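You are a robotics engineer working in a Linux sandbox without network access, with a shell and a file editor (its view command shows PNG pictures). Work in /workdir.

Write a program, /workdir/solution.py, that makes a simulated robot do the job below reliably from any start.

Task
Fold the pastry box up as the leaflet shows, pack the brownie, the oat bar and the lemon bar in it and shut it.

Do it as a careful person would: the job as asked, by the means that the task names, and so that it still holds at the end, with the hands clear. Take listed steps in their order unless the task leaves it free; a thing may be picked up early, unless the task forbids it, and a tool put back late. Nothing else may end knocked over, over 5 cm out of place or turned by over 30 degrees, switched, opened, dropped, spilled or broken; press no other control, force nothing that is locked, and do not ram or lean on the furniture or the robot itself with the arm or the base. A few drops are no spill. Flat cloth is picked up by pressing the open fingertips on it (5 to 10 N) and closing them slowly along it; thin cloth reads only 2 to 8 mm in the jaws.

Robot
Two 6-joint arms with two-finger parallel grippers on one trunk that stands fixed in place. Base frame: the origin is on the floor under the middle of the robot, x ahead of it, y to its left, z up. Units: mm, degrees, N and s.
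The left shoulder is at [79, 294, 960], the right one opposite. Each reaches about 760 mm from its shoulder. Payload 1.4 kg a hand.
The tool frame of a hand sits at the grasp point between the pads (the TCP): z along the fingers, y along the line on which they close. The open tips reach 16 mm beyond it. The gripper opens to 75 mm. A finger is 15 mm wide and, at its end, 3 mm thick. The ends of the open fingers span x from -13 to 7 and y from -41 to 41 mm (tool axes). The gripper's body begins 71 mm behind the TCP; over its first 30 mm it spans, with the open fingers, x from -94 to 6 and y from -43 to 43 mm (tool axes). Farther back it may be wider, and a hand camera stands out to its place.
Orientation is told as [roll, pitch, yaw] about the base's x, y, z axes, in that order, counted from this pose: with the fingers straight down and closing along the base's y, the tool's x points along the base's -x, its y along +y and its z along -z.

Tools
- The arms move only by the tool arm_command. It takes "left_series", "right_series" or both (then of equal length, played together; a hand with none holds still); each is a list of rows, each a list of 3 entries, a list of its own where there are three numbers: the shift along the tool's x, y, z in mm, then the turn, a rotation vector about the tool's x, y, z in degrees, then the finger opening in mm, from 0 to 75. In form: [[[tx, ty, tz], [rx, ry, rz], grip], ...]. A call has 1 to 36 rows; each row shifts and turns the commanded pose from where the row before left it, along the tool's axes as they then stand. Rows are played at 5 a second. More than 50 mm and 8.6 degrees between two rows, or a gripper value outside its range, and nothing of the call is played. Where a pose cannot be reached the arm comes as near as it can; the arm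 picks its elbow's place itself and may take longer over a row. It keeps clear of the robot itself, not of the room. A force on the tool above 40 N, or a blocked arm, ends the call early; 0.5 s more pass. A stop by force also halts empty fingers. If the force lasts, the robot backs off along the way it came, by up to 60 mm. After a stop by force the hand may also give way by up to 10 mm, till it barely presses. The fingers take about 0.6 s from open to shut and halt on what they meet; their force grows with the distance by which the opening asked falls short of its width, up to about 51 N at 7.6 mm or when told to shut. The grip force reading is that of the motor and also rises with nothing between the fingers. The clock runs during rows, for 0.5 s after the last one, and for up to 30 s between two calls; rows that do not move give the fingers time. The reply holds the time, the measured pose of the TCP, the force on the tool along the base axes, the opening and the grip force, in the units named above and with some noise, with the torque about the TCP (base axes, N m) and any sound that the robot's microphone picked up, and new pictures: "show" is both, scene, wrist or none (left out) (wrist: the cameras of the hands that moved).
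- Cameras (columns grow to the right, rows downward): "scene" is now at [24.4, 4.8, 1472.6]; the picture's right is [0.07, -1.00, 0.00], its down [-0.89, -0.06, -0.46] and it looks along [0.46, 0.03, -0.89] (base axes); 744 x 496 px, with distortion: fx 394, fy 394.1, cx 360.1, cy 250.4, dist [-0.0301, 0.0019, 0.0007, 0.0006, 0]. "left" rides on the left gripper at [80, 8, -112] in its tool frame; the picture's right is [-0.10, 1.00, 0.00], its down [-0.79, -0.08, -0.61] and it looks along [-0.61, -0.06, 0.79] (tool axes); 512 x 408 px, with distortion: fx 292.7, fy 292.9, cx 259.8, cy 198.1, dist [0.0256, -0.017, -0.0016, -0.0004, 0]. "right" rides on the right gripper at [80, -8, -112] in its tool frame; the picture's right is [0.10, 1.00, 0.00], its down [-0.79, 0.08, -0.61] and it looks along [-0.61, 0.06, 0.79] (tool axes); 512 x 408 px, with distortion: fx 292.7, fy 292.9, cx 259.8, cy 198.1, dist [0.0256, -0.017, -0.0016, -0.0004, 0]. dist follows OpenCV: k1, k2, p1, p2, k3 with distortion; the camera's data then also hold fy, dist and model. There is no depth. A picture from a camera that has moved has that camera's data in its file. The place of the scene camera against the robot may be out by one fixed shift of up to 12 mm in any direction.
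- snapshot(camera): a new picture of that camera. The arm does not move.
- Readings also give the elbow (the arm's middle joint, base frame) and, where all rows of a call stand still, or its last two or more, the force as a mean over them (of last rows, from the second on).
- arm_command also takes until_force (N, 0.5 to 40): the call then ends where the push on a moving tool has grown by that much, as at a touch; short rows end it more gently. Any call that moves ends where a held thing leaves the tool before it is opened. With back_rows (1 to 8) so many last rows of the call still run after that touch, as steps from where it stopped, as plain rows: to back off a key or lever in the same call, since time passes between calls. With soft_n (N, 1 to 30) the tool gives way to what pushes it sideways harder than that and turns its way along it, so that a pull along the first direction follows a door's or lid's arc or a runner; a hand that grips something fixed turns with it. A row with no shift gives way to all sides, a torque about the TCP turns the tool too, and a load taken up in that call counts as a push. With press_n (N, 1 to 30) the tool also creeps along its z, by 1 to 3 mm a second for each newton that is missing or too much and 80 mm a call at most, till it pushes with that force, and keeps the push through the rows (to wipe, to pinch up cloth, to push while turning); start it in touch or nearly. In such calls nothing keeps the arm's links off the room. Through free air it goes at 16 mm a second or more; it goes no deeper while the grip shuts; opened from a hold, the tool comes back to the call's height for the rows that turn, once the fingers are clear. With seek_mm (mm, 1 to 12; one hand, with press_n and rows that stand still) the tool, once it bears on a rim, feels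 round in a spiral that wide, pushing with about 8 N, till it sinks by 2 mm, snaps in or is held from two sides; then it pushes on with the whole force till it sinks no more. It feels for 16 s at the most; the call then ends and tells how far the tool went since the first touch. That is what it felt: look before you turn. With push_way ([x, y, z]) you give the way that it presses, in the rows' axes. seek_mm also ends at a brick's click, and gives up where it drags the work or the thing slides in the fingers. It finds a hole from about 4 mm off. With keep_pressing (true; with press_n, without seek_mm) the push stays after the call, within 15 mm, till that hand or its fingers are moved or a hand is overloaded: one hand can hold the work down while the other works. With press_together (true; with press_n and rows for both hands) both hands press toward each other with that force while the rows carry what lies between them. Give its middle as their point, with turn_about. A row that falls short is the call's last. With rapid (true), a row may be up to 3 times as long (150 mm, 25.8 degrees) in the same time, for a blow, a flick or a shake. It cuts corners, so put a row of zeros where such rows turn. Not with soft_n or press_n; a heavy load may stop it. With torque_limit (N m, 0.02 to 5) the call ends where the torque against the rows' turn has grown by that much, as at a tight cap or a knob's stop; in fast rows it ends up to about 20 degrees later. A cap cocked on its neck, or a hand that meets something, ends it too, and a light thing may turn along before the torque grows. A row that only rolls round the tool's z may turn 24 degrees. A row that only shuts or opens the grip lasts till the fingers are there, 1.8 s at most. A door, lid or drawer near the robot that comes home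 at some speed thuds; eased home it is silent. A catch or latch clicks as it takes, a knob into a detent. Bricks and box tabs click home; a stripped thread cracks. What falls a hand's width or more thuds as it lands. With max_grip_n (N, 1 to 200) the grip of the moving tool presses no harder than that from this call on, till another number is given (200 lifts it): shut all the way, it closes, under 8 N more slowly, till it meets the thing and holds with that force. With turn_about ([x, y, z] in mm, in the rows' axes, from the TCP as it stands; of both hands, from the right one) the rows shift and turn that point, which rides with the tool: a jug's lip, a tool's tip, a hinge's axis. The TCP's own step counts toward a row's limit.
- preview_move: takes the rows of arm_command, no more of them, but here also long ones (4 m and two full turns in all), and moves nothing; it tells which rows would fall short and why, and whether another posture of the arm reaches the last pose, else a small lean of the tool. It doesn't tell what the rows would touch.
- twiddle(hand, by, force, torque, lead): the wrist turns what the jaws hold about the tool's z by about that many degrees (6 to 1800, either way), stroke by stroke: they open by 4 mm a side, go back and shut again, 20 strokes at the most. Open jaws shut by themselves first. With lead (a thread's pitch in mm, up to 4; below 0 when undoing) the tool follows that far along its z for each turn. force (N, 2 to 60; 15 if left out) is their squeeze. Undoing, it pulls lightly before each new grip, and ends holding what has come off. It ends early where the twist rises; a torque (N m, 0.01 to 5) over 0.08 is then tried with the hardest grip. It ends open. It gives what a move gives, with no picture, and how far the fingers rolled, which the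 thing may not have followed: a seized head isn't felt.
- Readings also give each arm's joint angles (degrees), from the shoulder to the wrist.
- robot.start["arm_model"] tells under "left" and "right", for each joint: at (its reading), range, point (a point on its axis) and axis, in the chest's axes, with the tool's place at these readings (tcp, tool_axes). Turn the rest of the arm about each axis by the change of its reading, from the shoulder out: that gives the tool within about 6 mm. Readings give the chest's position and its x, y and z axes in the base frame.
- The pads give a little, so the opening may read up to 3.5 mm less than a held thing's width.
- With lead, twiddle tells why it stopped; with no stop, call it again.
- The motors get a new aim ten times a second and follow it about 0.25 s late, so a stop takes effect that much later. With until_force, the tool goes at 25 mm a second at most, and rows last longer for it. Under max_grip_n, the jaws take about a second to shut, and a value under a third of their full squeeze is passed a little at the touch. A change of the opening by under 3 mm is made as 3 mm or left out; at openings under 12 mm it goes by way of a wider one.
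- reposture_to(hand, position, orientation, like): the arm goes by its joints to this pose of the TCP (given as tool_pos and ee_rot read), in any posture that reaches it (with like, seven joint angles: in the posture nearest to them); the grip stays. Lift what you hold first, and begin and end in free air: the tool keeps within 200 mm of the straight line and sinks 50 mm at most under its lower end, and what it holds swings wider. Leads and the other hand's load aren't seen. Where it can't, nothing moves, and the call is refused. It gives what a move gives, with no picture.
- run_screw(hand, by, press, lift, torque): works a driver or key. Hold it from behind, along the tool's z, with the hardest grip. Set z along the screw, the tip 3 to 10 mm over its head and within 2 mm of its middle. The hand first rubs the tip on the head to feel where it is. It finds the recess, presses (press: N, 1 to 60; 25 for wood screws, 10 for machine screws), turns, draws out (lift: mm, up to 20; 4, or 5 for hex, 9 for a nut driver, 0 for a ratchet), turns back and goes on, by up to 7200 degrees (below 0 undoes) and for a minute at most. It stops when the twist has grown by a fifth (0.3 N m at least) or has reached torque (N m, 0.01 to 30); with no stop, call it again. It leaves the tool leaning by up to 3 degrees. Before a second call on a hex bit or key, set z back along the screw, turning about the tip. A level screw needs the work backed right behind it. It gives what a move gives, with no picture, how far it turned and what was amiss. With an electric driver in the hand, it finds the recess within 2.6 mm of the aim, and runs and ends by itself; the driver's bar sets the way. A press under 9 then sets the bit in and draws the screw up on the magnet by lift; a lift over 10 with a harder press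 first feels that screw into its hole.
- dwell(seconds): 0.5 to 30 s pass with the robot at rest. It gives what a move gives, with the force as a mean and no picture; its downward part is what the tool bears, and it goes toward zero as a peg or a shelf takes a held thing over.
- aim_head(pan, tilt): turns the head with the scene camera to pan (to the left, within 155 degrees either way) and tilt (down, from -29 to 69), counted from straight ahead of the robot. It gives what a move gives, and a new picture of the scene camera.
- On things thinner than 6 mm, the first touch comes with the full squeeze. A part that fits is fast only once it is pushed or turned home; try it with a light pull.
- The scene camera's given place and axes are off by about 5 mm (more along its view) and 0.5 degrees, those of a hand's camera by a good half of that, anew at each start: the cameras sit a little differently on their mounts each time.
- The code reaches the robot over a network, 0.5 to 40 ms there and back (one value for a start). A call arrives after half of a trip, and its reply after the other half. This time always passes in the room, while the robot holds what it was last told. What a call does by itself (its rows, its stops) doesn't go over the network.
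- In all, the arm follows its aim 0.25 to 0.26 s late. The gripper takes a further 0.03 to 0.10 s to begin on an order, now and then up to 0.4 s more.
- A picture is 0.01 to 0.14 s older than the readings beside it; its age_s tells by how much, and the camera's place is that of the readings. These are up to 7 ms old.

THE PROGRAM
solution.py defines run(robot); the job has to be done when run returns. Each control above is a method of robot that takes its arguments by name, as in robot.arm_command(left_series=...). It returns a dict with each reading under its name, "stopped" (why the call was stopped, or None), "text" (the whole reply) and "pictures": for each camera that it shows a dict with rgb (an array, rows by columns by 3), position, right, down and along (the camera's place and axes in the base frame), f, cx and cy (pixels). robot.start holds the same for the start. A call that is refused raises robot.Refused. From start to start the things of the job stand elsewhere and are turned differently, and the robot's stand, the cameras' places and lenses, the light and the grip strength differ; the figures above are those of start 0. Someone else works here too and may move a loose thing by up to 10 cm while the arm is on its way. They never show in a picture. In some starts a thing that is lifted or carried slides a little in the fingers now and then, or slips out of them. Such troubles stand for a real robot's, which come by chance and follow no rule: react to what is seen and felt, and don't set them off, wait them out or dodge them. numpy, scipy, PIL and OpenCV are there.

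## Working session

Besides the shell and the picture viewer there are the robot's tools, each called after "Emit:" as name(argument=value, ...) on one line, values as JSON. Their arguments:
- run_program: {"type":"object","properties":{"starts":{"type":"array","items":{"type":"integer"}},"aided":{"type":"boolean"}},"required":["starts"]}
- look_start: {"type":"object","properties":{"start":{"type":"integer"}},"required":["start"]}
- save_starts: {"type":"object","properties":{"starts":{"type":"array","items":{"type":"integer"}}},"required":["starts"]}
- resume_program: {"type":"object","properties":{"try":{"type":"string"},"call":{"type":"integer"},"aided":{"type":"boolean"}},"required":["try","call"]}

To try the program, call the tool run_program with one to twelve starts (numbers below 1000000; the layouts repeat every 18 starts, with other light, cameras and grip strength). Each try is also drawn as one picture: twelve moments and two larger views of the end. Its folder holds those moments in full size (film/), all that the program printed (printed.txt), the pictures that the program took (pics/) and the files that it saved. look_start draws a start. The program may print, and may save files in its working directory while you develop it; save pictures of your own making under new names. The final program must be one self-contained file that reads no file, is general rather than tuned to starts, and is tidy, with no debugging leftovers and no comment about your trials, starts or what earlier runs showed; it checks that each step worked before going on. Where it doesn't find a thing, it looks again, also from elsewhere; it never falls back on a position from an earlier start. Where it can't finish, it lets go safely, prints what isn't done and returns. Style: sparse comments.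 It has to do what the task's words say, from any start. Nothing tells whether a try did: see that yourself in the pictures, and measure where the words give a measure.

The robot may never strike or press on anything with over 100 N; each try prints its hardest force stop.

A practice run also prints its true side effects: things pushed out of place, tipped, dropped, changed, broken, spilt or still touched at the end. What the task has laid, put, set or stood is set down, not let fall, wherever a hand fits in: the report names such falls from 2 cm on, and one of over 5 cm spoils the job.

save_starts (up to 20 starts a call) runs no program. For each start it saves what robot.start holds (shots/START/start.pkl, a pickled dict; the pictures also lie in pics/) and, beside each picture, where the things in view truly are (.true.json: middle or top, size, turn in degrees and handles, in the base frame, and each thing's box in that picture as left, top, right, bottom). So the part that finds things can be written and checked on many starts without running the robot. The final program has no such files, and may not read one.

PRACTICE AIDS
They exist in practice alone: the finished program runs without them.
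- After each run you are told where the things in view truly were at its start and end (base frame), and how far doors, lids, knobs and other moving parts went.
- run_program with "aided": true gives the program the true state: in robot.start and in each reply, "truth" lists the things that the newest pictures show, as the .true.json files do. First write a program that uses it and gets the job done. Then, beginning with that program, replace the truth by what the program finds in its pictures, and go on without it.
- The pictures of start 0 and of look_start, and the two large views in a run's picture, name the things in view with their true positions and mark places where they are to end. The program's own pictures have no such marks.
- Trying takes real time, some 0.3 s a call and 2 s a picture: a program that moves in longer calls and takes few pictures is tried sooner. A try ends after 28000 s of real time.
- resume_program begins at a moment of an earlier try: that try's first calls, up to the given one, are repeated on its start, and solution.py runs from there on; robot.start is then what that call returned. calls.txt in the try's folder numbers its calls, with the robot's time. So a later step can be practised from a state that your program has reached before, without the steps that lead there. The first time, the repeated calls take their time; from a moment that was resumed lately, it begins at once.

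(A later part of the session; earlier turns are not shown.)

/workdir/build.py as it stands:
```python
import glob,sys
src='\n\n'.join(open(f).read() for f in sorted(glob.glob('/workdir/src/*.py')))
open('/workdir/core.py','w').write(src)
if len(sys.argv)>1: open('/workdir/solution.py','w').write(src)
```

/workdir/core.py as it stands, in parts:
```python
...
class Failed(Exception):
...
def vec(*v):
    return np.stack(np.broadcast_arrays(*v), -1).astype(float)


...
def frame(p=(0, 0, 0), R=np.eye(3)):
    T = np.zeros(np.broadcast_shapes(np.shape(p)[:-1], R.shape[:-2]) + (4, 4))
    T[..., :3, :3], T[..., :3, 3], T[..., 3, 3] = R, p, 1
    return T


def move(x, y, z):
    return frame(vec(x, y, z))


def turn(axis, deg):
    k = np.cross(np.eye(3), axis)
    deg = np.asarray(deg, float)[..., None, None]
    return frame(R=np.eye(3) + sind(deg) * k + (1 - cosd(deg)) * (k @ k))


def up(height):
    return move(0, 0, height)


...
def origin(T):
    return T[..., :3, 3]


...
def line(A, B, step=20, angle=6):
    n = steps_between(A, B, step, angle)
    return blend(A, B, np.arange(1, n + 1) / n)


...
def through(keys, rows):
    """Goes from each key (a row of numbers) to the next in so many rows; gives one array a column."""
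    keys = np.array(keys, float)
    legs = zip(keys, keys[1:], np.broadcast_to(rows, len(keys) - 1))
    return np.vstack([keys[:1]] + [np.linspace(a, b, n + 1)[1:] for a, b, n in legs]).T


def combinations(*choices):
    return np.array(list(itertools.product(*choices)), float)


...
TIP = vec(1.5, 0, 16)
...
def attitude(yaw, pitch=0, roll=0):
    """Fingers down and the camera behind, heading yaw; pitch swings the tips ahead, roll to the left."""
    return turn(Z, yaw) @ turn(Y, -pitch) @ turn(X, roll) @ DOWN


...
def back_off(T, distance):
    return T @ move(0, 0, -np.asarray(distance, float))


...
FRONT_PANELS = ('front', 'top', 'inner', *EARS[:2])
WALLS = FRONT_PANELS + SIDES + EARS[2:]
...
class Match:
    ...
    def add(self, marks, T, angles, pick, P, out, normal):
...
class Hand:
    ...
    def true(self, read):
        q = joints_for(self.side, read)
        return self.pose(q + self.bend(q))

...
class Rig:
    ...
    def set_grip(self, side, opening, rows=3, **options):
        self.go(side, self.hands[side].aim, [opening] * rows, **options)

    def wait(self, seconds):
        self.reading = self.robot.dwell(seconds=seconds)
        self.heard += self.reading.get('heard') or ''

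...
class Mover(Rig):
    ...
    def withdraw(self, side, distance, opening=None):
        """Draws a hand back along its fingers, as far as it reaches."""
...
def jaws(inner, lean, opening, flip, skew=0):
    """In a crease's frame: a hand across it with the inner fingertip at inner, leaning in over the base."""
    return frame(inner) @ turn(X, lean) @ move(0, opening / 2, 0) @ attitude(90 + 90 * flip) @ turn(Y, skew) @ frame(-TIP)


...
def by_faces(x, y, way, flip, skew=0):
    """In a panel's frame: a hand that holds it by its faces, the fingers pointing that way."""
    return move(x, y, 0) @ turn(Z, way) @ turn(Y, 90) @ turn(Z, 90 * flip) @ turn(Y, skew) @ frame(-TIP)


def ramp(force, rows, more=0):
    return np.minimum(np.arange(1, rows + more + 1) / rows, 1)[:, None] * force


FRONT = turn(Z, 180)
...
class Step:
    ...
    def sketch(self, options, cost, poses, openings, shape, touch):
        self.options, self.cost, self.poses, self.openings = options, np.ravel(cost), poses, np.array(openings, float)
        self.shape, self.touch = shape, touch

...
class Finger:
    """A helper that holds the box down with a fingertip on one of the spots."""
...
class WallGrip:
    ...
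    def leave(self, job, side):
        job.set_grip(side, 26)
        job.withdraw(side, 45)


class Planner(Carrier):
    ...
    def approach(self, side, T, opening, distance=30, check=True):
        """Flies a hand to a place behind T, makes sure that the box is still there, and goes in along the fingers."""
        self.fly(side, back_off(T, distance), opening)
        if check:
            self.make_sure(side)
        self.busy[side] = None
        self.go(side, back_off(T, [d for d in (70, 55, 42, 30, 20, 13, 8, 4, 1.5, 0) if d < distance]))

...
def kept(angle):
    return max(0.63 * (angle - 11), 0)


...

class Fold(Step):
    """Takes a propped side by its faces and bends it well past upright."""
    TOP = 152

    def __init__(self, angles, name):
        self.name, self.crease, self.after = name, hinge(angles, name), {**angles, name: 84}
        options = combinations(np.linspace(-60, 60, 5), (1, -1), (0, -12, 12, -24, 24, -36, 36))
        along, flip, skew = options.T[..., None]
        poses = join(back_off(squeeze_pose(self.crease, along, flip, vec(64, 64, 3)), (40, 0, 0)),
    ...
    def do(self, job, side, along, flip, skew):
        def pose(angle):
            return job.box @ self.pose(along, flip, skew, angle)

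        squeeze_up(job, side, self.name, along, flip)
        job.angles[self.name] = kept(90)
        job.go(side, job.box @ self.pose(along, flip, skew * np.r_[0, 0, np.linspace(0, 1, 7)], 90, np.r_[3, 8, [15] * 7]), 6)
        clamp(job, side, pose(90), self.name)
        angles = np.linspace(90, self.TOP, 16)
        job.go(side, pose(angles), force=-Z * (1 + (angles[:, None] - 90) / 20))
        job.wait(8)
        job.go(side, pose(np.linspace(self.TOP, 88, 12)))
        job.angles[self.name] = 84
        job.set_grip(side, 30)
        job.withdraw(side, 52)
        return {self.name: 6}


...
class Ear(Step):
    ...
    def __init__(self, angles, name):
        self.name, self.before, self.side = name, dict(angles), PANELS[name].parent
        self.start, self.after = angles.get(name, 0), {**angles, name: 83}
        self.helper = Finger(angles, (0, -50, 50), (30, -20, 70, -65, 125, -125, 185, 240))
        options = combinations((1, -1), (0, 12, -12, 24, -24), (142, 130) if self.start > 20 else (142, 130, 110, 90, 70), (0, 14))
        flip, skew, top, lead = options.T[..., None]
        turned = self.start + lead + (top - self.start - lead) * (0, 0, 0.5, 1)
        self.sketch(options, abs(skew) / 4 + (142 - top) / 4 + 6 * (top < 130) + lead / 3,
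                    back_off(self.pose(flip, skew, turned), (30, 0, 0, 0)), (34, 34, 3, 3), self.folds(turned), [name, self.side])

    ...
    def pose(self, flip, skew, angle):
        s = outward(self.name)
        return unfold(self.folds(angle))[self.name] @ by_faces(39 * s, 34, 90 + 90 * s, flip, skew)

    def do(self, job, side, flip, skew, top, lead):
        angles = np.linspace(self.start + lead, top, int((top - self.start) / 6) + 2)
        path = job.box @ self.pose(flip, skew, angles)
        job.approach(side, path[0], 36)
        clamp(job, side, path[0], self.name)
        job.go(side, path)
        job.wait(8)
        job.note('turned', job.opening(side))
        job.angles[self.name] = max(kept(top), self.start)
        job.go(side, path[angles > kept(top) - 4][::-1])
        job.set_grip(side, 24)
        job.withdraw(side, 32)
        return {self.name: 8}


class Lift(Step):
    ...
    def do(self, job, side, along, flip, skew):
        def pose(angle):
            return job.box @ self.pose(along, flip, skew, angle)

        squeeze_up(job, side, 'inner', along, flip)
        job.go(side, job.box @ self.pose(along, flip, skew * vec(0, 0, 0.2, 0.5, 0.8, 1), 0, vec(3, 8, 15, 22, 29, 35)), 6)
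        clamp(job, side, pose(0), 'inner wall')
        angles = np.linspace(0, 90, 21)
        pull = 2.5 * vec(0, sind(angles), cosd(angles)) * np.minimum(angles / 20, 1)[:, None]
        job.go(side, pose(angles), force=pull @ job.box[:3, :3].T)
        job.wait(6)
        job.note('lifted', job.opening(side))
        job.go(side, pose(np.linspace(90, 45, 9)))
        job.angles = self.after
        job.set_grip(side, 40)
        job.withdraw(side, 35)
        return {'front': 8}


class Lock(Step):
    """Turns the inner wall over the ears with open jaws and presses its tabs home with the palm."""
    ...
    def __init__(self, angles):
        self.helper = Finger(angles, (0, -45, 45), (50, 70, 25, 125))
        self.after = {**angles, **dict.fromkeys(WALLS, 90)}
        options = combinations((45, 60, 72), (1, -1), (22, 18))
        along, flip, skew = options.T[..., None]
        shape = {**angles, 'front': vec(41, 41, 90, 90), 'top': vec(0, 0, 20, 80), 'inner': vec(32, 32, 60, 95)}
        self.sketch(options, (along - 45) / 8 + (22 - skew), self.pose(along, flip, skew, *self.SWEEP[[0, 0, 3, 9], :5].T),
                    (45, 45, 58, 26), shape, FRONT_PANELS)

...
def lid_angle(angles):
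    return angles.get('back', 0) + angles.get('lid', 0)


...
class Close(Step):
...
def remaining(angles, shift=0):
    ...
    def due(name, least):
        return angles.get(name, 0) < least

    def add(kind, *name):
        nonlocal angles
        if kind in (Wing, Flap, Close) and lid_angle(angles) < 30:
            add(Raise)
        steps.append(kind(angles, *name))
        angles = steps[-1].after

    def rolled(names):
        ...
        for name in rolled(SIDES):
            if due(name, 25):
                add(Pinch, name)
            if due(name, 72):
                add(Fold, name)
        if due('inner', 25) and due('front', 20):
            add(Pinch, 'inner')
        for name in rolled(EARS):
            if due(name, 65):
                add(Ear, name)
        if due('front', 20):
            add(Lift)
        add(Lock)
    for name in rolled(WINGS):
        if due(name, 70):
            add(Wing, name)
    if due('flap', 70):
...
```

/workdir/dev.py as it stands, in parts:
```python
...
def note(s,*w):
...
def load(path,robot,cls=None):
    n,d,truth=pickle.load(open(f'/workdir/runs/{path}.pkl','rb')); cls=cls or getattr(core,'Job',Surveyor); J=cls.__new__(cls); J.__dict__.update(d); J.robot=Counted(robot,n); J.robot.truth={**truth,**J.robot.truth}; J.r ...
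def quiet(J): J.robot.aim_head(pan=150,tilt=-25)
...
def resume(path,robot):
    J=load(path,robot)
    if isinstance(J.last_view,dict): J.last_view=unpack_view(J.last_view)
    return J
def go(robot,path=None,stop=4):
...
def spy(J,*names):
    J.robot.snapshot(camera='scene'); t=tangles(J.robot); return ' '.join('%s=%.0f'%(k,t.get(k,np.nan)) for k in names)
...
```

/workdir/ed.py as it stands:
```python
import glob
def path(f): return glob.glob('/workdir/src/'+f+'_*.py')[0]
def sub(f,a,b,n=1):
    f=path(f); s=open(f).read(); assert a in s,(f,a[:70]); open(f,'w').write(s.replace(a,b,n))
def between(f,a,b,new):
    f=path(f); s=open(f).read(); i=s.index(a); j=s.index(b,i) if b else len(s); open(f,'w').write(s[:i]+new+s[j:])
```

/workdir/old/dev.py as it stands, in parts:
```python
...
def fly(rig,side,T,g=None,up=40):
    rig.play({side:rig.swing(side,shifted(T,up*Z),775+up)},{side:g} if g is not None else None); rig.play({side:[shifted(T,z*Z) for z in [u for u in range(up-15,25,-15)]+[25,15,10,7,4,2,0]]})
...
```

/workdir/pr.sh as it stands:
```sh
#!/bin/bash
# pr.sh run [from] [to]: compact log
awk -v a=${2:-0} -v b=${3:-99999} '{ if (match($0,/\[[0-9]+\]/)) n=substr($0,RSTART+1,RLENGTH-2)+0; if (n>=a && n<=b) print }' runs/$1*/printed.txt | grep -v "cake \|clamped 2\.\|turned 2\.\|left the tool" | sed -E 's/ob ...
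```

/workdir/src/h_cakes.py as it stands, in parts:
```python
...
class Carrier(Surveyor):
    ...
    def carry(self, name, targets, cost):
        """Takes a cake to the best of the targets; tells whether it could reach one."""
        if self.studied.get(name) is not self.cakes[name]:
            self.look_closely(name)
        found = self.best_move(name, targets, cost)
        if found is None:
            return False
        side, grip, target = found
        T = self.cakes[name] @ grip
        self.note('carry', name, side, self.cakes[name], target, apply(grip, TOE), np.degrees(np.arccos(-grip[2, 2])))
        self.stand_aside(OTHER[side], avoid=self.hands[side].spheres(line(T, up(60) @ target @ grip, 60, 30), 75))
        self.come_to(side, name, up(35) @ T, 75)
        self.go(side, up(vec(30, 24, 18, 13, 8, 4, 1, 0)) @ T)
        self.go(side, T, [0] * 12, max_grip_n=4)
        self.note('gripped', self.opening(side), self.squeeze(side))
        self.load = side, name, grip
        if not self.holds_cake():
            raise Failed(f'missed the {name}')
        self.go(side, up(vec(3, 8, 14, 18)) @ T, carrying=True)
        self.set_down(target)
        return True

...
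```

```bash
cd /workdir && ./pr.sh 078 | tail -50; echo; ./pr.sh 079 | head -70; echo; ./pr.sh 081 | head -40
```

```text
[177] sure 0.1 0.0 0 15
[177] TROUBLE the box has been moved
[179] obs 240/264 near side 35>33 (35) near front ear 0>-1 (0) near back ear 0>0 (0) err [-5.2 0.4 0.5]
[179] Fold near side left [-30. 1. -24.] 11.9
[181] sure 0.1 0.0 2 16
[185] squeezed 3.6
 [194] HELD left 4.9 0.2 q [20.1 11.9 99.3 67.4 90. 0.8] dq [ 0. 0.1 0.9 -0.9 -0. 0.1] tip [327.9 201.5 928.5] chest 1 169.0 F [-0.6, 0.4, -0.6]
 [195] RESYNC left
[196] obs 375/456 near side 84>92 (84) err [-5.7 -1.1 0.1]
[196] Pinch inner right [20. 1. 58.] 25.0
[215] pinched 51.0 False 45.1
 [219] HELD right 8.1 1.6 q [20.4 12.6 98.5 67.7 90.9 2.9] dq [-1. -0.5 2.3 -2. -1.4 -0.3] tip [ 329.6 -200.4 928.1] chest 0 169.0 F [-0.6, 0.9, -1.0]
 [220] RESYNC right
[221] obs 347/396 inner 23>21 (18) err [-6.2 0.1 0.1]
[221] Pinch inner right [20. 1. 58.] 25.0
[237] pinched 46.0 True 48.1
[244] obs 339/391 inner 36>36 (33) err [-6.7 -0.9 0.2]
[244] Ear near front ear right [ 1. 0. 142. 0.] 25.0
[262] obs 401/438 near front ear 83>83 (83) err [-4.1 -0.6 0.4]
[262] Ear far back ear left [ -1. 0. 142. 0.] 25.0
[278] obs 279/384 far back ear 83>83 (83) err [-5.7 -0.8 0.3]
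[278] Ear near back ear left [ 1. -12. 110. 0.] 4.3
[297] obs 324/414 near back ear 62>58 (64) err [-5.7 0.1 0.3]
 off: {'near side': '92/83'}
[297] Ear near back ear left [ -1. 0. 130. 0.] 7.8
[306] turned 3.4
[315] obs 394/469 near back ear 75>75 (74) err [-5.1 -0.3 0.4]
 off: {'near side': '92/77'}
[315] place 6 9 15.0 2 (372.8 -74.3 0 y12.8)
[315] slide 35 (372.8 -74.3 0 y12.8) 15.0
[328] obs 305/364 err [-6.2 -0. 0.3]
[328] slide 8 (372.8 -74.3 0 y12.8) 15.0
[341] obs 319/392 err [-6. -0.2 -0.6]
 off: {'near side': '92/77'}
[341] Ear far front ear right [ 1. 0. 142. 0.] 25.0
[358] obs 370/441 far front ear 83>83 (83) err [-5.6 -0.5 -0.7]
 off: {'near side': '92/77'}
[358] Lift front wall right [0. 1. 0.] 25.0
[366] squeezed 16.3
[366] TROUBLE the inner did not stand up
[376] obs 278/371 front 0>-3 (0) top 0>8 (1) inner 15>15 (42) far front ear 83>80 (83) near front ear 83>83 (83) err [-5.6 0.6 -0.3]
 off: {'inner': '15/42', 'near side': '92/77'}
[376] place 0 9 25.0 2179 (371.4 -63.4 0 y15.7)
[376] TROUBLE found no place to fold the inner
[377] obs 283/371 err [-5.7 0.6 -0.3]
 off: {'inner': '15/42', 'near side': '92/77'}
[377] place 0 9 25.0 2179 (371.3 -63.4 0 y15.7)
[377] TROUBLE found no place to fold the inner
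GAVE UP enough
final {'front': 0, 'top': 1, 'inner': 42, 'back': 0, 'lid': 0, 'flap': 0, 'near side': 77, 'near front ear': 83, 'near back ear': 74, 'near wing': 0, 'far side': 82, 'far front ear': 83, 'fa

[24] obs 269/388 err [ 4. 2.3 -0.4]
[24] calibrated left 8 10 0.6
[42] obs 225/346 err [ 3.9 2.4 -0.5]
[42] calibrated right 8 8 0.5
[43] Pinch far side right [30. 1. 58.] 25.0
[56] pinched 27.0 False 46.9
[60] obs 262/373 far side 8>7 (6) err [-6.1 1. -0.3]
[60] Pinch far side right [30. 1. 58.] 25.0
[79] pinched 58.0 True 50.2
[85] obs 245/352 far side 34>30 (35) err [-5.6 0.7 -0.3]
[85] Fold far side right [0. 1. 0.] 25.0
[92] squeezed 3.6
[102] obs 336/470 far side 84>85 (82) err [-3.6 1.4 0.1]
[102] place 6 15 11.2 4 (360.5 63.3 0 y44.8)
[102] slide 42 (360.5 63.3 0 y44.8) 15.0
[116] rubbed {left=7.9 right=3.0} {left=0.2 right=-0.7}
[121] obs 215/239 err [-5.3 1.8 0.3]
[121] slide 10 (360.5 63.3 0 y44.8) 15.0
[132] rubbed {left=5.9 right=4.4} {left=1.7 right=0.1}
[137] obs 216/238 err [-4.7 1. -0.4]
[150] obs 232/254 err [-4.6 0.9 -0.4]
[150] calibrated left 13 17 0.5
[163] obs 232/254 err [-4.6 1. -0.4]
[163] calibrated right 13 13 0.7
[163] Pinch near side left [-60. 1. 58.] 12.6
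[167] sure by hand 64 66
[183] pinched 47.0 False 45.2
[188] obs 300/325 near side 20>24 (21) err [-5.7 1. 0.2]
[188] Pinch near side left [-60. 1. 58.] 11.9
[191] sure by hand 55 58
[204] pinched 43.0 True 49.6
[211] obs 242/321 near side 35>30 (33) err [-3.8 1.4 0.6]
[211] Fold near side left [-60. 1. -24.] 11.2
[214] sure by hand 75 78
[219] squeezed 3.6
[229] obs 329/452 near side 84>91 (83) err [-6.1 0.4 -0.1]
 CHEAT near side
[229] Pinch inner right [20. 1. 58.] 25.0
[248] pinched 47.0 False 43.5
[253] obs 336/401 inner 20>20 (17) err [-6.6 0.4 -0.2]
[253] Pinch inner right [20. 1. 58.] 25.0
[269] pinched 47.0 True 47.3
[276] obs 322/390 inner 35>37 (36) err [-5.8 0.2 -0.1]
[276] Ear near front ear right [ 1. 0. 142. 0.] 25.0
[294] obs 406/438 near front ear 83>83 (83) err [-4.5 0.8 0. ]
[294] Ear far back ear left [ -1. 0. 142. 0.] 25.0
[311] obs 354/414 far back ear 83>83 (83) err [-5.6 0.6 -0.2]
[311] place 7 10 25.0 5 (409.6 -90.7 0 y16.1)
[311] slide 36 (409.6 -90.7 0 y16.1) 15.0
[324] rubbed {left=4.5 right=6.8} {left=0.9 right=2.3}
[328] obs 352/370 err [-5.7 0.6 0.3]
[328] slide 7 (409.6 -90.7 0 y16.1) 15.0
[337] rubbed {left=3.5 right=5.4} {left=-4.8 right=2.2}
[342] obs 374/414 err [-6.2 0.8 0.2]
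[342] Ear far front ear right [ 1. -24. 142. 14.] 25.0
[358] obs 418/458 far front ear 83>83 (84) err [-5.8 0.4 0.3]
[358] Ear near back ear left [ 1. 0. 90. 0.] 25.0
[376] obs 482/532 near back ear 50>58 (51) err [-6.5 0.6 0.2]
 CHEAT near back ear
[376] Ear near back ear left [ -1. 0. 142. 0.] 23.9
[394] obs 524/570 near back ear 83>83 (79) err [-5.6 1.1 0.1]
[394] Lift front wall right [20. 1. 0.] 25.0
[402] squeezed 6.5
[406] lifted 2.0
[414] obs 429/468 front 41>44 (47) err [-6.2 0.8 0.2]
[414] Lock inner wall right [45. 1. 22.] 25.0
[426] pressed (26, 26) 26.2 
[428] pressed (20, 6) 9.2 
[429] pressed (30, 14) 12.9 
 [430] stopped row 14 (left hand): the force on the tool passed its limit at 40 N (the readings are from after the stop); 

[414] Lock inner wall right [45. 1. 22.] 25.0
[424] pressed (12, 26) 25.0 
[427] pressed (20, 6) 9.0 
[428] pressed (28, 19) 18.7 
[429] pressed (20, 6) 9.2 
 [430] heard click, click
[430] pressed (29, 14) 14.1 click, click
[431] pressed (0, 24) 24.0 click, click
[436] obs 492/574 err [-5.7 0.2 -0.6]
 off: {'near back ear': '90/79'}
[436] Raise back wall left [ 0. -1. 0.] 25.0
[440] wall 8.7
[453] obs 560/645 back 34>9 (0) lid 7>11 (21) err [-5.7 0.3 -0. ]
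 CHEAT lid
 off: {'top': '90/80', 'inner': '90/99', 'near back ear': '90/79'}
[453] Raise back wall left [ 0. -1. 0.] 25.0
[458] wall 8.7
[470] obs 553/644 back 34>10 (0) lid 7>11 (22) err [-5.4 0.2 0.5]
 CHEAT lid
 off: {'top': '90/78', 'inner': '90/101', 'back': '10/0', 'near back ear': '90/79'}
[470] Wing near wing left [ 24. 12. 150.] 25.0
[475] wall 8.7
[479] clamped 0.0
[479] TROUBLE missed the near wing
[486] obs 342/364 near wing 0>-0 (0) lid 22>11 (22) flap 0>0 (1) err [-6.4 0.3 0.7]
 off: {'top': '90/76', 'inner': '90/102', 'lid': '11/22', 'near back ear': '90/79'}
[486] Raise back wall left [ 0. -1. 0.] 25.0
[490] wall 8.7
[503] obs 503/632 back 34>14 (0) lid 7>6 (22) err [-5.8 0.8 0.3]
 CHEAT lid
 off: {'top': '90/75', 'inner': '90/104', 'back': '14/0', 'near back ear': '90/79'}
[503] Wing near wing left [ 24. 0. 150.] 25.0
[508] wall 8.7
[513] clamped 0.0
[513] TROUBLE missed the near wing
GAVE UP enough
final {'front': 90, 'top': 75, 'inner': 105, 'back': 0, 'lid': 22, 'flap': 1, 'near side': 89, 'near front ear': 90, 'near back ear': 79, 'near wing': 0, 'far side': 89, 'far front ear': 90,
```

```bash
cd /workdir
cat > solution.py <<'E'
import sys; sys.path.insert(0,'/workdir')
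from dev import *
def run(robot):
    J=resume('081_start15/ck0436',robot); s='right'
    def rep(t): print(t,spy(J,'front','top','inner'),'o %.1f'%J.opening(s),flush=True)
    def G(z,w=9.5,skew=0,along=0): return J.box@FRONT@jaws(vec(along,93.45-w/2,z),0,w,1,skew)
    def out(): J.set_grip(s,26); J.go(s,line(J.hands[s].aim,G(75),10,5))
    J.fly(s,G(80),26); rep('start')
    def cycle(t,z,grip,down):
        J.go(s,line(J.hands[s].aim,G(z),10,5)); J.go(s,G(z),[0]*7,max_grip_n=grip); J.wait(1)
        if down: J.go(s,G(z),force=ramp(-down*Z,4,3))
        o=J.opening(s); J.set_grip(s,26,4); out(); rep(t+' %.1f'%o)
    cycle('shallow',44,200,0)
    cycle('gentle',28,12,0)
    cycle('down',28,200,10)
    cycle('gentle down',32,12,14)
    def palm(*keys):
        force,opening=through(keys,8); width=np.maximum(opening,9.5)
        J.go(s,J.box@FRONT@jaws(vec(45,98.3-width,24),0,width,1,22),opening,-force[:,None]*Z,Lock.PALM,max_grip_n=200)
    def to_palm():
        T=J.box@FRONT@jaws(vec(45,98.3-20,24),0,20,1,22); J.go(s,line(J.hands[s].aim,up(45)@T,10,5),20); J.go(s,up(vec(35,25,15,8,4,0))@T)
    def off(): J.go(s,up(vec(5,15,30,45))@J.hands[s].aim)
    to_palm(); palm((0,20),(28,20),(28,20),(0,20)); off(); rep('palm 28')
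    to_palm(); palm((0,20),(28,20),(28,6),(28,16),(0,20)); off(); rep('palm 28 squeeze')
    J.go(s,line(J.hands[s].aim,G(75),10,5),26)
    cycle('shallow',44,200,0)
    cycle('gentle',28,12,0)
    cycle('down',28,200,10)
    cycle('plain',28,200,0)
    T=J.box@FRONT@jaws(vec(0,92,58.5),0,0,1,0)@turn(Z,90)
    J.go(s,line(J.hands[s].aim,up(15)@T,10,8),0); J.go(s,up(vec(10,5,2,0))@T); J.go(s,T,force=ramp(-28*Z,8,10)); J.go(s,T,force=ramp(-28*Z,5)[::-1]); off(); rep('finger 28')
    quiet(J)
E
```

```text
(no output)
```

Emit:
resume_program(try="081_start15", call=436, aided=true)

```text
start 15: the program ran to its end; ended at 1082 s after 79 calls; force stops 0; side effects: none; picture: runs/083_start15/film.png
truly, at the start (base frame, mm): pastry box middle [379.0, -87.0, 741.0], turned 9.0 degrees; brownie middle [605.0, -350.0, 752.0], turned 143.0 degrees; pastry box inside top [378.0, -85.0, 743.0], turned 9.0 degrees; oat bar middle [507.0, -350.0, 751.0], turned 73.0 degrees; lemon bar middle [574.0, -503.0, 750.0], turned -17.0 degrees; pastry box left back ear middle [242.0, 17.0, 741.0], turned to 0.0 degrees (shut 90.0, open 0.0); pastry box back wall middle [360.0, 36.0, 741.0], turned to -0.0 degrees (shut 90.0, open 0.0); pastry box left side middle [261.0, -104.0, 741.0], turned to -0.0 degrees (shut 90.0, open 0.0); pastry box left lid wing middle [234.0, 141.0, 741.0], turned to 0.0 degrees (shut 90.0, open 0.0); pastry box lid middle [342.0, 154.0, 741.0], turned to 0.0 degrees (shut 90.0, open 0.0); pastry box right back ear middle [478.0, 53.0, 741.0], turned to 0.0 degrees (shut 90.0, open 0.0); pastry box inner wall middle [406.0, -270.0, 741.0], turned to -0.0 degrees (shut 90.0, open 0.0); pastry box left front ear middle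 [279.0, -226.0, 741.0], turned to -0.0 degrees (shut 90.0, open 0.0); pastry box right side middle [496.0, -69.0, 741.0], turned to 0.0 degrees (shut 90.0, open 0.0); pastry box wall top middle [402.0, -240.0, 741.0], turned to -0.0 degrees (shut 90.0, open 0.0); pastry box front wall middle [397.0, -209.0, 741.0], turned to -0.0 degrees (shut 90.0, open 0.0)
truly, at the end (base frame, mm): pastry box middle [418.0, -80.0, 742.0], turned 15.0 degrees; brownie middle [605.0, -350.0, 752.0], turned 143.0 degrees; pastry box inside top [418.0, -79.0, 743.0], turned 15.0 degrees; oat bar middle [507.0, -350.0, 751.0], turned 73.0 degrees; lemon bar middle [574.0, -503.0, 750.0], turned -17.0 degrees; pastry box wall top middle [443.0, -171.0, 797.0], turned to 87.9 degrees (shut 90.0, open 0.0); pastry box inner wall middle [441.0, -167.0, 770.0], turned to 91.3 degrees (shut 90.0, open 0.0); pastry box front wall middle [443.0, -174.0, 769.0], turned to 89.5 degrees (shut 90.0, open 0.0); pastry box left front ear middle [382.0, -187.0, 769.0], turned to 89.6 degrees (shut 90.0, open 0.0); pastry box right front ear middle [503.0, -154.0, 769.0], turned to 89.6 degrees (shut 90.0, open 0.0); pastry box left side middle [329.0, -105.0, 769.0], turned to 89.2 degrees (shut 90.0, open 0.0); pastry box right side middle [507.0, -56.0, 769.0], turned to 89.2 degrees (shut 90.0, open 0.0); pastry box lid middle [354.0, 154.0, 741.0], turned to 0.0 degrees (shut 90.0, open 0.0); pastry box lid flap middle [324.0, 265.0, 742.0], turned to 0.1 degrees (shut 90.0, open 0.0); pastry box right back ear middle [453.0, 30.0, 769.0], turned to 82.7 degrees (shut 90.0, open 0.0); pastry box left back ear middle [331.0, -1.0, 769.0], turned to 78.8 degrees (shut 90.0, open 0.0)
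truly, parts that move: pastry box left back ear turns from 90 (shut) to 0 (open) degrees: 0 at the start, 0 to 78.8 on the way, 78.8 at the end; pastry box back wall turns from 90 (shut) to 0 (open) degrees: -0 at the start, -0 to -0 on the way, -0 at the end; pastry box left side turns from 90 (shut) to 0 (open) degrees: -0 at the start, -0 to 89.2 on the way, 89.2 at the end; pastry box left lid wing turns from 90 (shut) to 0 (open) degrees: 0 at the start, 0 to 0 on the way, 0 at the end; pastry box lid turns from 90 (shut) to 0 (open) degrees: 0 at the start, -0.1 to 0.1 on the way, 0 at the end; pastry box right back ear turns from 90 (shut) to 0 (open) degrees: 0 at the start, 0 to 82.8 on the way, 82.7 at the end; pastry box inner wall turns from 90 (shut) to 0 (open) degrees: -0 at the start, -0 to 103.1 on the way, 91.3 at the end; pastry box left front ear turns from 90 (shut) to 0 (open) degrees: -0 at the start, -0 to 90 on the way, 89.6 at the end
start front=90 top=82 inner=97 o 26.0
shallow 8.7 front=90 top=80 inner=99 o 25.7
gentle 9.2 front=90 top=78 inner=101 o 26.2
down 8.7 front=90 top=77 inner=102 o 25.7
gentle down 9.2 front=90 top=76 inner=103 o 26.2
palm 28 front=90 top=81 inner=98 o 20.1
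palm 28 squeeze front=90 top=86 inner=94 o 19.2
shallow 8.8 front=90 top=84 inner=95 o 25.8
gentle 9.2 front=90 top=82 inner=97 o 26.2
down 8.7 front=90 top=81 inner=98 o 25.7
plain 8.7 front=90 top=80 inner=100 o 25.7
finger 28 front=90 top=88 inner=91 o 0.0
```

```bash
cd /workdir && cat > e1.py <<'E'
from ed import *
sub('j',"{**angles, name: 83}\n        self.helper = Finger(angles, (0, -50, 50)","{**angles, name: 88}\n        self.helper = Finger(angles, (0, -50, 50)")
sub('j',"(142, 130) if self.start > 20 else (142, 130, 110, 90, 70), (0, 14))","(152, 147) if self.start > 20 else (152, 147, 110, 90, 70), (0, 14))")
sub('j',"(142 - top) / 4 + 6 * (top < 130)","(152 - top) / 4 + 6 * (top < 130)")
sub('j',"by_faces(39 * s, 34, 90 + 90 * s, flip, skew)","by_faces(40.5 * s, 45, 90 + 90 * s, flip, skew)")
sub('j',"""        job.go(side, path)
        job.wait(8)
        job.note('turned', job.opening(side))
        job.angles[self.name] = max(kept(top), self.start)
        job.go(side, path[angles > kept(top) - 4][::-1])
        job.set_grip(side, 24)
        job.withdraw(side, 32)
        return {self.name: 8}
""","""        job.go(side, path)
        hold_bent(job, side, self.name)
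        job.angles[self.name] = max(kept(top), self.start)
        job.go(side, path[angles > kept(top) - 2][::-1])
        job.set_grip(side, 24)
        job.withdraw(side, 32)
        return {self.name: 2}
""")
sub('j',"""class Fold(Step):""",'''def hold_bent(job, side, name):
    """A crease needs some seconds to take its set."""
    job.wait(8)
    job.note('turned', job.opening(side))
    if job.opening(side) < 0.8:
        raise Failed(f'the {name} slipped out')


class Fold(Step):''')
sub('j',"""        job.wait(8)
        job.go(side, pose(np.linspace(self.TOP, 88, 12)))""","""        hold_bent(job, side, self.name)
        job.go(side, pose(np.linspace(self.TOP, 88, 12)))""")
sub('j',"""        job.withdraw(side, 52)
        return {self.name: 6}""","""        job.withdraw(side, 52)
        return {}""")
sub('j',"""        job.wait(6)
        job.note('lifted', job.opening(side))
""","""        hold_bent(job, side, 'inner wall')
""")
sub('j',"self.after = {**angles, **dict.fromkeys(WALLS, 90)}","self.after = {**angles, **dict.fromkeys(WALLS, 90), 'grips': 3}")
open(path('j'),'a').write('''

class Seat(Step):
    """Presses the front wall's top home with a fingertip: its tabs creep out a little at each grip."""
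    name, bearing = 'front wall', vec(0, -93, 0)

    def __init__(self, angles):
        self.after = {**angles, 'grips': 0}
        options = combinations((0, 30, -30), (90, -90, 55, -55, 125, -125), (0, 12, -12, 24, -24))
        along, yaw, lean = options.T[..., None]
        self.sketch(options, abs(along) / 15 + abs(abs(yaw) - 90) / 10 + abs(lean) / 4, back_off(self.pose(along, yaw, lean), (25, 0)),
                    (0, 0), dict(angles), FRONT_PANELS)

    def pose(self, along, yaw, lean):
        return move(along, -92, 58.5) @ attitude(yaw, 0, lean) @ frame(-TIP)

    def do(self, job, side, *option):
        T = job.box @ self.pose(*option)
        job.approach(side, T, 0, 25)
        job.go(side, T, force=ramp(-28 * Z, 8, 10))
        sunk = origin(T)[2] - origin(job.pose(side))[2]
        job.note('seated', sunk)
        job.go(side, T, force=ramp(-28 * Z, 5)[::-1] + 5 * Z)
        job.withdraw(side, 25)
        if sunk < 6:
            job.angles = self.after
        return {}
''')
sub('i',"""        job.set_grip(side, 26)
        job.withdraw(side, 45)
""","""        job.set_grip(side, 26)
        job.withdraw(side, 45)
        job.angles = {**job.angles, 'grips': job.angles['grips'] + 1}
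""")
sub('k',"""        if kind in (Wing, Flap, Close) and lid_angle(angles) < 30:
            add(Raise)
""","""        if kind in (Wing, Flap, Close) and lid_angle(angles) < 30:
            add(Raise)
        if kind is not Seat and angles.get('grips', 0) >= (1 if kind is Close else 3):
            add(Seat)
""")
sub('k',"if due(name, 65):","if due(name, 80):")
sub('k',"""        job.go(side, path)
        job.wait(8)
        job.note('turned', job.opening(side))
""","""        job.go(side, path)
        hold_bent(job, side, self.name)
""")
sub('k',"""        job.wait(8)
        job.note('turned', job.opening(side))
""","""        hold_bent(job, side, 'flap')
""")
E
python3 e1.py && python3 build.py && cat > solution.py <<'E'
import sys; sys.path.insert(0,'/workdir')
from dev import *
def run(robot): go(robot,'079_start15/ck0376',2)
E
```

```text
(no output)
```

Emit:
resume_program(try="079_start15", call=376, aided=true)

```text
start 15: the program ran to its end; ended at 1420 s after 249 calls; force stops 0; side effects: none; picture: runs/084_start15/film.png
truly, at the start (base frame, mm): pastry box middle [379.0, -87.0, 741.0], turned 9.0 degrees; brownie middle [605.0, -350.0, 752.0], turned 143.0 degrees; pastry box inside top [378.0, -85.0, 743.0], turned 9.0 degrees; oat bar middle [507.0, -350.0, 751.0], turned 73.0 degrees; lemon bar middle [574.0, -503.0, 750.0], turned -17.0 degrees; pastry box left back ear middle [242.0, 17.0, 741.0], turned to 0.0 degrees (shut 90.0, open 0.0); pastry box back wall middle [360.0, 36.0, 741.0], turned to -0.0 degrees (shut 90.0, open 0.0); pastry box left side middle [261.0, -104.0, 741.0], turned to -0.0 degrees (shut 90.0, open 0.0); pastry box left lid wing middle [234.0, 141.0, 741.0], turned to 0.0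 degrees (shut 90.0, open 0.0); pastry box lid middle [342.0, 154.0, 741.0], turned to 0.0 degrees (shut 90.0, open 0.0); pastry box right back ear middle [478.0, 53.0, 741.0], turned to 0.0 degrees (shut 90.0, open 0.0); pastry box inner wall middle [406.0, -270.0, 741.0], turned to -0.0 degrees (shut 90.0, open 0.0); pastry box left front ear middle [279.0, -226.0, 741.0], turned to -0.0 degrees (shut 90.0, open 0.0); pastry box right side middle [496.0, -69.0, 741.0], turned to 0.0 degrees (shut 90.0, open 0.0); pastry box wall top middle [402.0, -240.0, 741.0], turned to -0.0 degrees (shut 90.0, open 0.0); pastry box front wall middle [397.0, -209.0, 741.0], turned to -0.0 degrees (shut 90.0, open 0.0)
truly, at the end (base frame, mm): pastry box wall top middle [408.0, -156.0, 797.0], turned to 88.2 degrees (shut 90.0, open 0.0); pastry box lid flap middle [410.0, -148.0, 786.0], turned to 90.2 degrees (shut 90.0, open 0.0); pastry box front wall middle [408.0, -159.0, 769.0], turned to 89.5 degrees (shut 90.0, open 0.0); pastry box lid middle [425.0, -56.0, 803.0], turned to 88.7 degrees (shut 90.0, open 0.0); pastry box right lid wing middle [511.0, -76.0, 781.0], turned to 88.0 degrees (shut 90.0, open 0.0); pastry box right side middle [514.0, -79.0, 769.0], turned to 89.5 degrees (shut 90.0, open 0.0); pastry box back wall middle [440.0, 33.0, 769.0], turned to 87.4 degrees (shut 90.0, open 0.0); box leaflet middle [770.0, -58.0, 873.0], turned -79.0 degrees; lid middle [782.0, -385.0, 856.0], turned -90.0 degrees; takeaway cup middle [780.0, -385.0, 796.0], turned -90.0 degrees
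truly, parts that move: pastry box left back ear turns from 90 (shut) to 0 (open) degrees: 0 at the start, -12.8 to 146.1 on the way, 89.4 at the end; pastry box back wall turns from 90 (shut) to 0 (open) degrees: -0 at the start, -8.7 to 90.4 on the way, 87.4 at the end; pastry box left side turns from 90 (shut) to 0 (open) degrees: -0 at the start, -0 to 140.9 on the way, 89.5 at the end; pastry box left lid wing turns from 90 (shut) to 0 (open) degrees: 0 at the start, -0.1 to 147.5 on the way, 88 at the end; pastry box lid turns from 90 (shut) to 0 (open) degrees: 0 at the start, -1.4 to 91.6 on the way, 88.7 at the end; pastry box right back ear turns from 90 (shut) to 0 (open) degrees: 0 at the start, -6.9 to 141.4 on the way, 89.4 at the end; pastry box inner wall turns from 90 (shut) to 0 (open) degrees: -0 at the start, -0 to 122.2 on the way, 91.1 at the end; pastry box left front ear turns from 90 (shut) to 0 (open) degrees: -0 at the start, -12.9 to 141.3 on the way, 89.6 at the end
[482] observe (410.5 -83.9 0 y15.1) 619/620 near wing 85>85 (83) back 37>36 (37) err [-6.5  0.1  0.1]
[482] Wing far wing left [ 12.   0. 150.] 25.0
[486] wall 8.7
[490] clamped 2.0
[492] turned 2.0
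[500] observe (411.6 -83.7 0 y15.1) 705/724 far wing 85>83 (83) back 36>36 (36) err [-5.4  0.3  0.1]
[500] Seat front wall right [ 0. 90.  0.] 25.0
[504] seated 4.3
[509] observe (411.9 -84.0 0 y15.2) 720/721 err [-5.1 -0.   0.2]
[509] place 3 3 20.0 59 (420.7 -65.3 0 y-10.6)
[509] drag right 23 23 (420.7 -65.3 0 y-10.6)
[513] wall 8.7
[518] observe (419.0 -64.7 0 y-9.2) 438/477 err [-6.   0.3  0.8]
[518] Flap flap left [  0.  -1. -12.   0.] 17.2
[522] wall 8.7
[524] sure 2.2 0.5 363 368
[526] clamped 2.0
[529] turned 2.0
[538] observe (418.7 -63.3 0 y-9.5) 577/607 back 5>-1 (0) flap 88>86 (86) err [-5.3  1.7 -0.5]
[538] Raise back wall left [  0.  -1. -12.] 25.0
[542] wall 8.7
[556] observe (418.6 -63.3 0 y-9.4) 582/704 back 34>41 (39) lid 7>6 (9) err [-5.4  0.7  0.6]
[556] Seat front wall right [ 0. 90.  0.] 25.0
[560] seated 3.9
[565] observe (418.7 -63.4 0 y-9.1) 695/726 err [-5.3  0.6  0.9]
[567] close oat bar (502.0 -357.1 0 y70.1) [-0.1 -5.   0. ] 0.9 true [ 507. -350.] 73.0
[567] carry oat bar right (502.0 -357.1 0 y70.1) (445.9 -105.2 3 y-9.1) [-6.8  0.   4.5] 12.0
[569] still oat bar 9 0.8
[571] gripped 44.9 5.6
[574] lowered 44.9
[577] observe (418.5 -62.7 0 y-9.2) 459/486 err [-5.5  1.3  0.8]
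[579] close brownie (597.4 -352.7 0 y-26.6) [-0.1 -2.6  0. ] 0.8 true [ 605. -350.] 143.0
[579] carry brownie right (597.4 -352.7 0 y-26.6) (458.8 -16.1 3 y80.8) [-2.6  0.   4.5] 24.0
[581] still brownie 9 0.8
[583] gripped 48.5 4.3
[586] lowered 48.5
[590] observe (418.5 -62.9 0 y-9.2) 500/531 err [-5.5  1.1  0.8]
[592] close lemon bar (568.5 -504.3 0 y-16.7) [-5.3  4.7  0. ] 0.6 true [ 574. -503.] -17.0
[592] carry lemon bar right (568.5 -504.3 0 y-16.7) (384.5 -16.5 3 y-9.2) [-2.6  0.   4.5] 24.0
[594] still lemon bar 9 0.5
[596] gripped 38.2 7.0
[599] lowered 38.2
[603] observe (418.5 -62.9 0 y-9.2) 505/531 err [-5.5  1.1  0.8]
[603] Close lid left [  0.  -1. -12.] 24.4
[615] closing 81.4 0.0
[616] closing 85.7 -0.3
[617] closing 90.0 0.1
[624] observe (418.3 -64.2 0 y-9.8) 672/682 lid 90>88 (nan) back 90>87 (87) err [-5.7 -0.2  0.2]
ALL DONE
final {'front': 90, 'top': 88, 'inner': 91, 'back': 87, 'flap': 90, 'near side': 90, 'near front ear': 90, 'near back ear': 89, 'near wing': 88, 'far side': 90, 'far front ear': 90, 'far back ear': 89, 'far wing': 88}
```

```bash
cd /workdir
./pr.sh 084 0 482; mkdir -p bak && cp -r src bak/src084
```

```text
[376] Ear near back ear left [ -1. 0. 147. 0.] 15.5
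[394] obs 526/575 near back ear 86>86 (85) err [-5.9 0.9 0.1]
[394] Lift front wall right [20. 1. 0.] 25.0
[402] squeezed 7.7
[415] obs 429/468 front 41>46 (48) err [-5.2 0.8 0. ]
[415] Lock inner wall right [45. 1. 22.] 25.0
[425] pressed (12, 26) 26.4 
[428] pressed (20, 6) 9.2 
[429] pressed (28, 19) 19.0 
[430] pressed (20, 6) 9.4 
 [431] heard click, click
[431] pressed (29, 14) 14.8 click, click
[432] pressed (0, 24) 24.8 click, click
[437] obs 497/582 err [-5.8 0.1 0.2]
[437] Seat front wall right [ 0. 90. 0.] 25.0
[441] seated 4.9
[446] obs 635/678 err [-5.4 -0.2 0.3]
[446] Raise back wall left [ 0. -1. 0.] 25.0
[450] wall 8.7
[463] obs 497/576 back 34>37 (37) lid 7>9 (9) err [-5.8 0.2 0.4]
[463] Wing near wing left [ 24. 0. 150.] 25.0
[467] wall 8.7
[482] obs 619/620 near wing 85>85 (83) back 37>36 (37) err [-6.5 0.1 0.1]
[482] Wing far wing left [ 12. 0. 150.] 25.0
```

View /workdir/runs/084_start15/film.png

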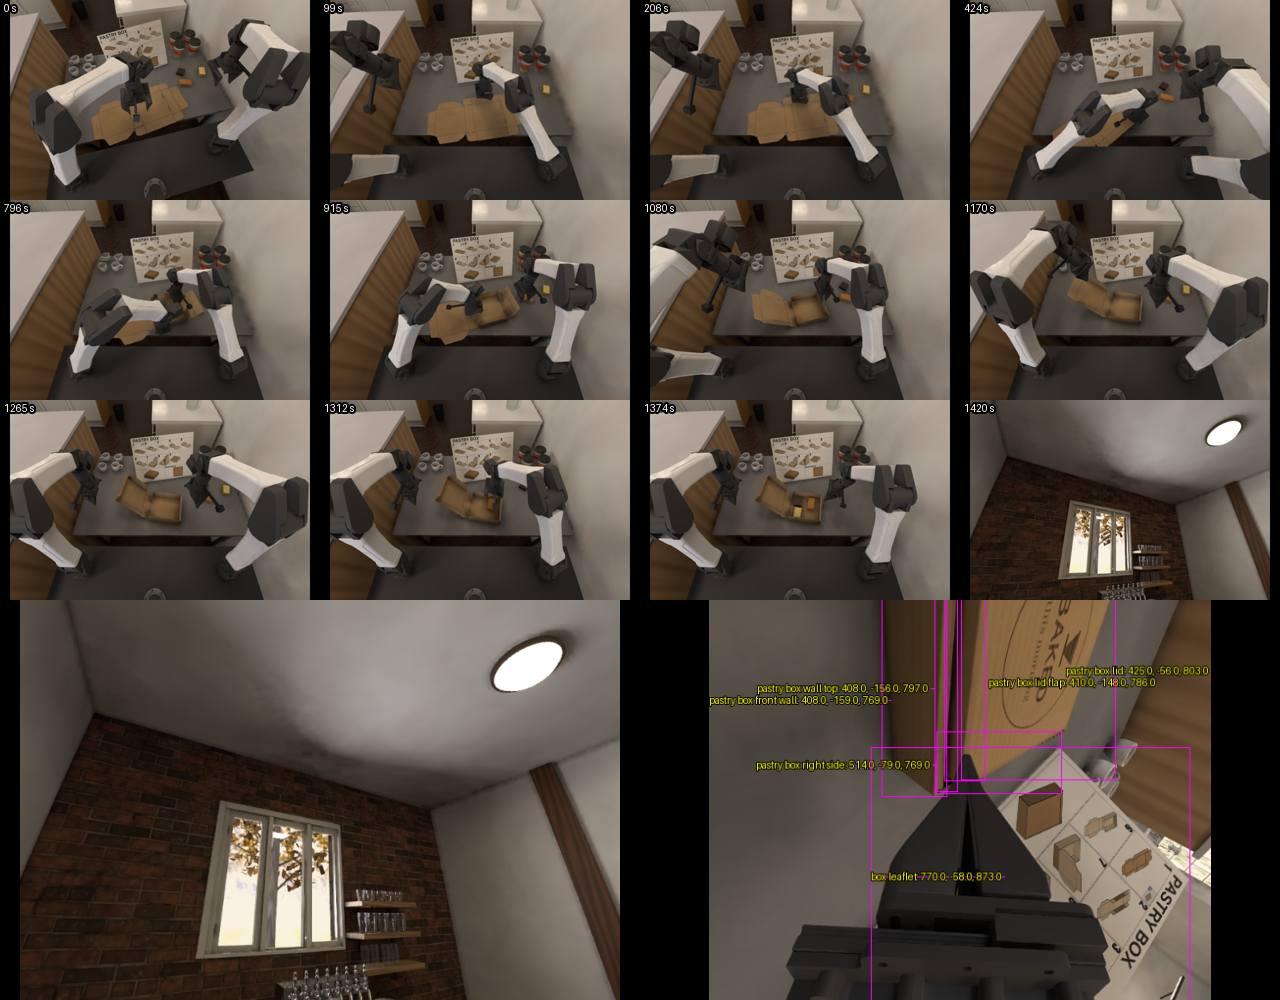

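```bash
cd /workdir && cat fake.py t2.py mklay.py; python3 - <<'E'
import json,glob
for s in (15,2,9):
    for f in glob.glob(f'shots/{s}/pics/*scene.true.json'):
        d=json.load(open(f)); d=d if isinstance(d,list) else d.get('things',d)
        for t in d:
            if t['name'] in ('brownie','oat bar','lemon bar'): print(s,{k:v for k,v in t.items() if k!='box'})
E
```

```text
# kinematic stand-in for the robot: checks planning and reach on all layouts
import sys,pickle,time,core
from core import *
import dev
from dev import fmt
class Fake:
    class Refused(Exception): pass
    def __init__(s):
        s.start=pickle.load(open('/workdir/shots/0/start.pkl','rb')); s.r=dict(s.start); s.T={k:read_pose(s.start,k) for k in SIDE}; s.n=0; s.rows=0; s.held={}; s.put('left',tip_at(vec(250,380,950),15)); s.put('right',tip_at(vec(200,-170,950),43)); s.start=dict(s.r)
    def put(s,k,T):
        s.T[k]=T; s.r[k+'_tool_pos']=origin(T); s.r[k+'_ee_rot']=Rotation.from_matrix((T@DOWN)[:3,:3]).as_euler('xyz',degrees=True); s.r['stopped']=None
    def arm_command(s,**a):
        s.n+=1
        for k in SIDE:
            for t,r,g in a.get(k+'_series',[]):
                s.put(k,s.T[k]@nudge(np.r_[t,r])); s.r[k+'_opening']=max(g,s.held.get(k,2.5)); s.r[k+'_gripper_force']=10; s.rows+=1
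                sl=slack(joints_for(k,s.T[k]))
                if sl<0: print('   !! limit',k,round(sl,1),joints_for(k,s.T[k]))
        s.r['heard']='click, click'; return dict(s.r)
    def dwell(s,seconds): s.n+=1; return dict(s.r)
def make(layout,cls,verbose=True):
    L=pickle.load(open('/workdir/layouts.pkl','rb'))[layout]
    class F(cls):
        def observe(s,loose=None,views=()): s.clear_view(apply(s.box,surface(s.angles,60)))
        def make_sure(s,side): pass
        calibrated_at=None
        def look(s,c): return None
        def look_closely(s,name): pass
        def come_to(s,side,name,T,o): s.stand_aside(OTHER[side],avoid=s.hands[side].spheres(T,o)); s.fly(side,T,o); s.busy[side]=None; s.robot.held={side:CAKES[name][1]} if o else {}
        def set_down(s,*a): cls.set_down(s,*a); s.robot.held={}
        def approach(s,side,T,opening,*a,**k): s.robot.held[side]=9 if a==(45,) and opening==30 else 2.5; cls.approach(s,side,T,opening,*a,**k)
        def note(s,*w):
            if verbose and w[0] not in ('pinched','squeezed','clamped','turned','pressed','lifted','wall','gripped','lowered','closing'): print(' ',*map(fmt,w),flush=True)
    J=F(Fake()); J.box,J.table,J.leaflet,J.cakes=L['box'],L['table'],L['leaflet'],dict(L['cakes']); J.blocks=furniture(J.table)+[leaflet_block(J.leaflet)]; J.eye=frame((24,5,1472))
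    for h in J.hands.values(): h.lens=np.eye(4)
    return J
from fake import *
for lay in map(int,sys.argv[1:]):
    J=make(lay,Job); t=time.time(); print('layout',lay,fmt(J.box))
    try:
        for _ in range(45):
            if not J.advance(): print('DONE'); break
    except Failed as e: print('FAILED',e)
    print('time',round(time.time()-t),'calls',J.robot.n,'rows',J.robot.rows)
from off import *
L={}
for s in range(18):
    vs,tr=shot(s); b=tr['pastry box']; box=on_table(*b['centre'][:2],b['yaw'])
    if s in (1,2,6): vs,_=shot(s+18)
    plan=Plan(vs); table,grey=find_table(plan,box); leaf=find_leaflet(plan,origin(vs[0].T),table,grey)
    for f in glob.glob(f'shots/{s}/pics/*.true.json'): tr.update({x['name']:x for x in json.load(open(f))['things']})
    tr.update(_ if s in (1,2,6) else {})
    lt=tr.get('box leaflet')
    cakes={k:on_table(*tr[k]['centre'][:2],tr[k]['yaw']) for k in CAKES if k in tr}
    L[s]=dict(box=box,table=table,leaflet=leaf,cakes=cakes); I=inv(table)
    f=lambda T:'(%4.0f %3.0f %4.0f)'%(*origin(I@T)[:2],yaw_of(I@T))
    print(s,'table(%.0f %.0f %.0f)'%(*origin(table)[:2],yaw_of(table)),'box',f(box),'leaf',f(leaf),lt and f(on_table(*lt['centre'][:2],lt['yaw'])),*[k[0]+f(T) for k,T in cakes.items()])
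pickle.dump(L,open('layouts.pkl','wb'))
15 {'name': 'brownie', 'centre': [605.0, -350.0, 752.0], 'size': [55.0, 55.0, 24.0], 'yaw': 143.0, 'tilt': 0, 'foot_top_z': [740.0, 764.0]}
15 {'name': 'oat bar', 'centre': [507.0, -350.0, 751.0], 'size': [85.0, 45.0, 22.0], 'yaw': 73.0, 'tilt': 0, 'foot_top_z': [740.0, 762.0]}
15 {'name': 'lemon bar', 'centre': [574.0, -503.0, 750.0], 'size': [70.0, 45.0, 21.0], 'yaw': -17.0, 'tilt': 0, 'foot_top_z': [740.0, 761.0]}
2 {'name': 'brownie', 'centre': [563.0, -30.0, 752.0], 'size': [55.0, 55.0, 24.0], 'yaw': 125.0, 'tilt': 0, 'foot_top_z': [740.0, 764.0]}
2 {'name': 'oat bar', 'centre': [406.0, -30.0, 751.0], 'size': [85.0, 45.0, 22.0], 'yaw': 30.0, 'tilt': 0, 'foot_top_z': [740.0, 762.0]}
2 {'name': 'lemon bar', 'centre': [585.0, 156.0, 750.0], 'size': [70.0, 45.0, 21.0], 'yaw': 17.0, 'tilt': 0, 'foot_top_z': [740.0, 761.0]}
9 {'name': 'brownie', 'centre': [555.0, -131.0, 752.0], 'size': [55.0, 55.0, 24.0], 'yaw': -48.0, 'tilt': 0, 'foot_top_z': [740.0, 764.0]}
9 {'name': 'oat bar', 'centre': [572.0, 9.0, 751.0], 'size': [85.0, 45.0, 22.0], 'yaw': -74.0, 'tilt': 0, 'foot_top_z': [740.0, 762.0]}
9 {'name': 'lemon bar', 'centre': [681.0, 84.0, 750.0], 'size': [70.0, 45.0, 21.0], 'yaw': 59.0, 'tilt': 0, 'foot_top_z': [740.0, 761.0]}
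```

```bash
cd /workdir && sed -i "s/max_grip_n=4)/max_grip_n=3)/" src/h_cakes.py && python3 build.py && sed -i "s/'lowered','closing')/'lowered','closing','seated','rubbed')/" fake.py && mkdir -p dry && cat > dry.sh <<'E'
#!/bin/bash
export OMP_NUM_THREADS=1 OPENBLAS_NUM_THREADS=1
printf "%s\n" ${@:-$(seq 0 17)} | xargs -P2 -I{} sh -c 'python3 t2.py {} > dry/{}.txt 2>&1'
for i in ${@:-$(seq 0 17)}; do echo $i $(grep -c slide dry/$i.txt)s $(grep -c drag dry/$i.txt)d $(grep -c carry dry/$i.txt)c $(grep -c 'turn ' dry/$i.txt)t $(grep -c limit dry/$i.txt)L $(tail -3 dry/$i.txt | cut -c1-70); done
E
chmod +x dry.sh; timeout 570 ./dry.sh
```

```text
(no output)
```

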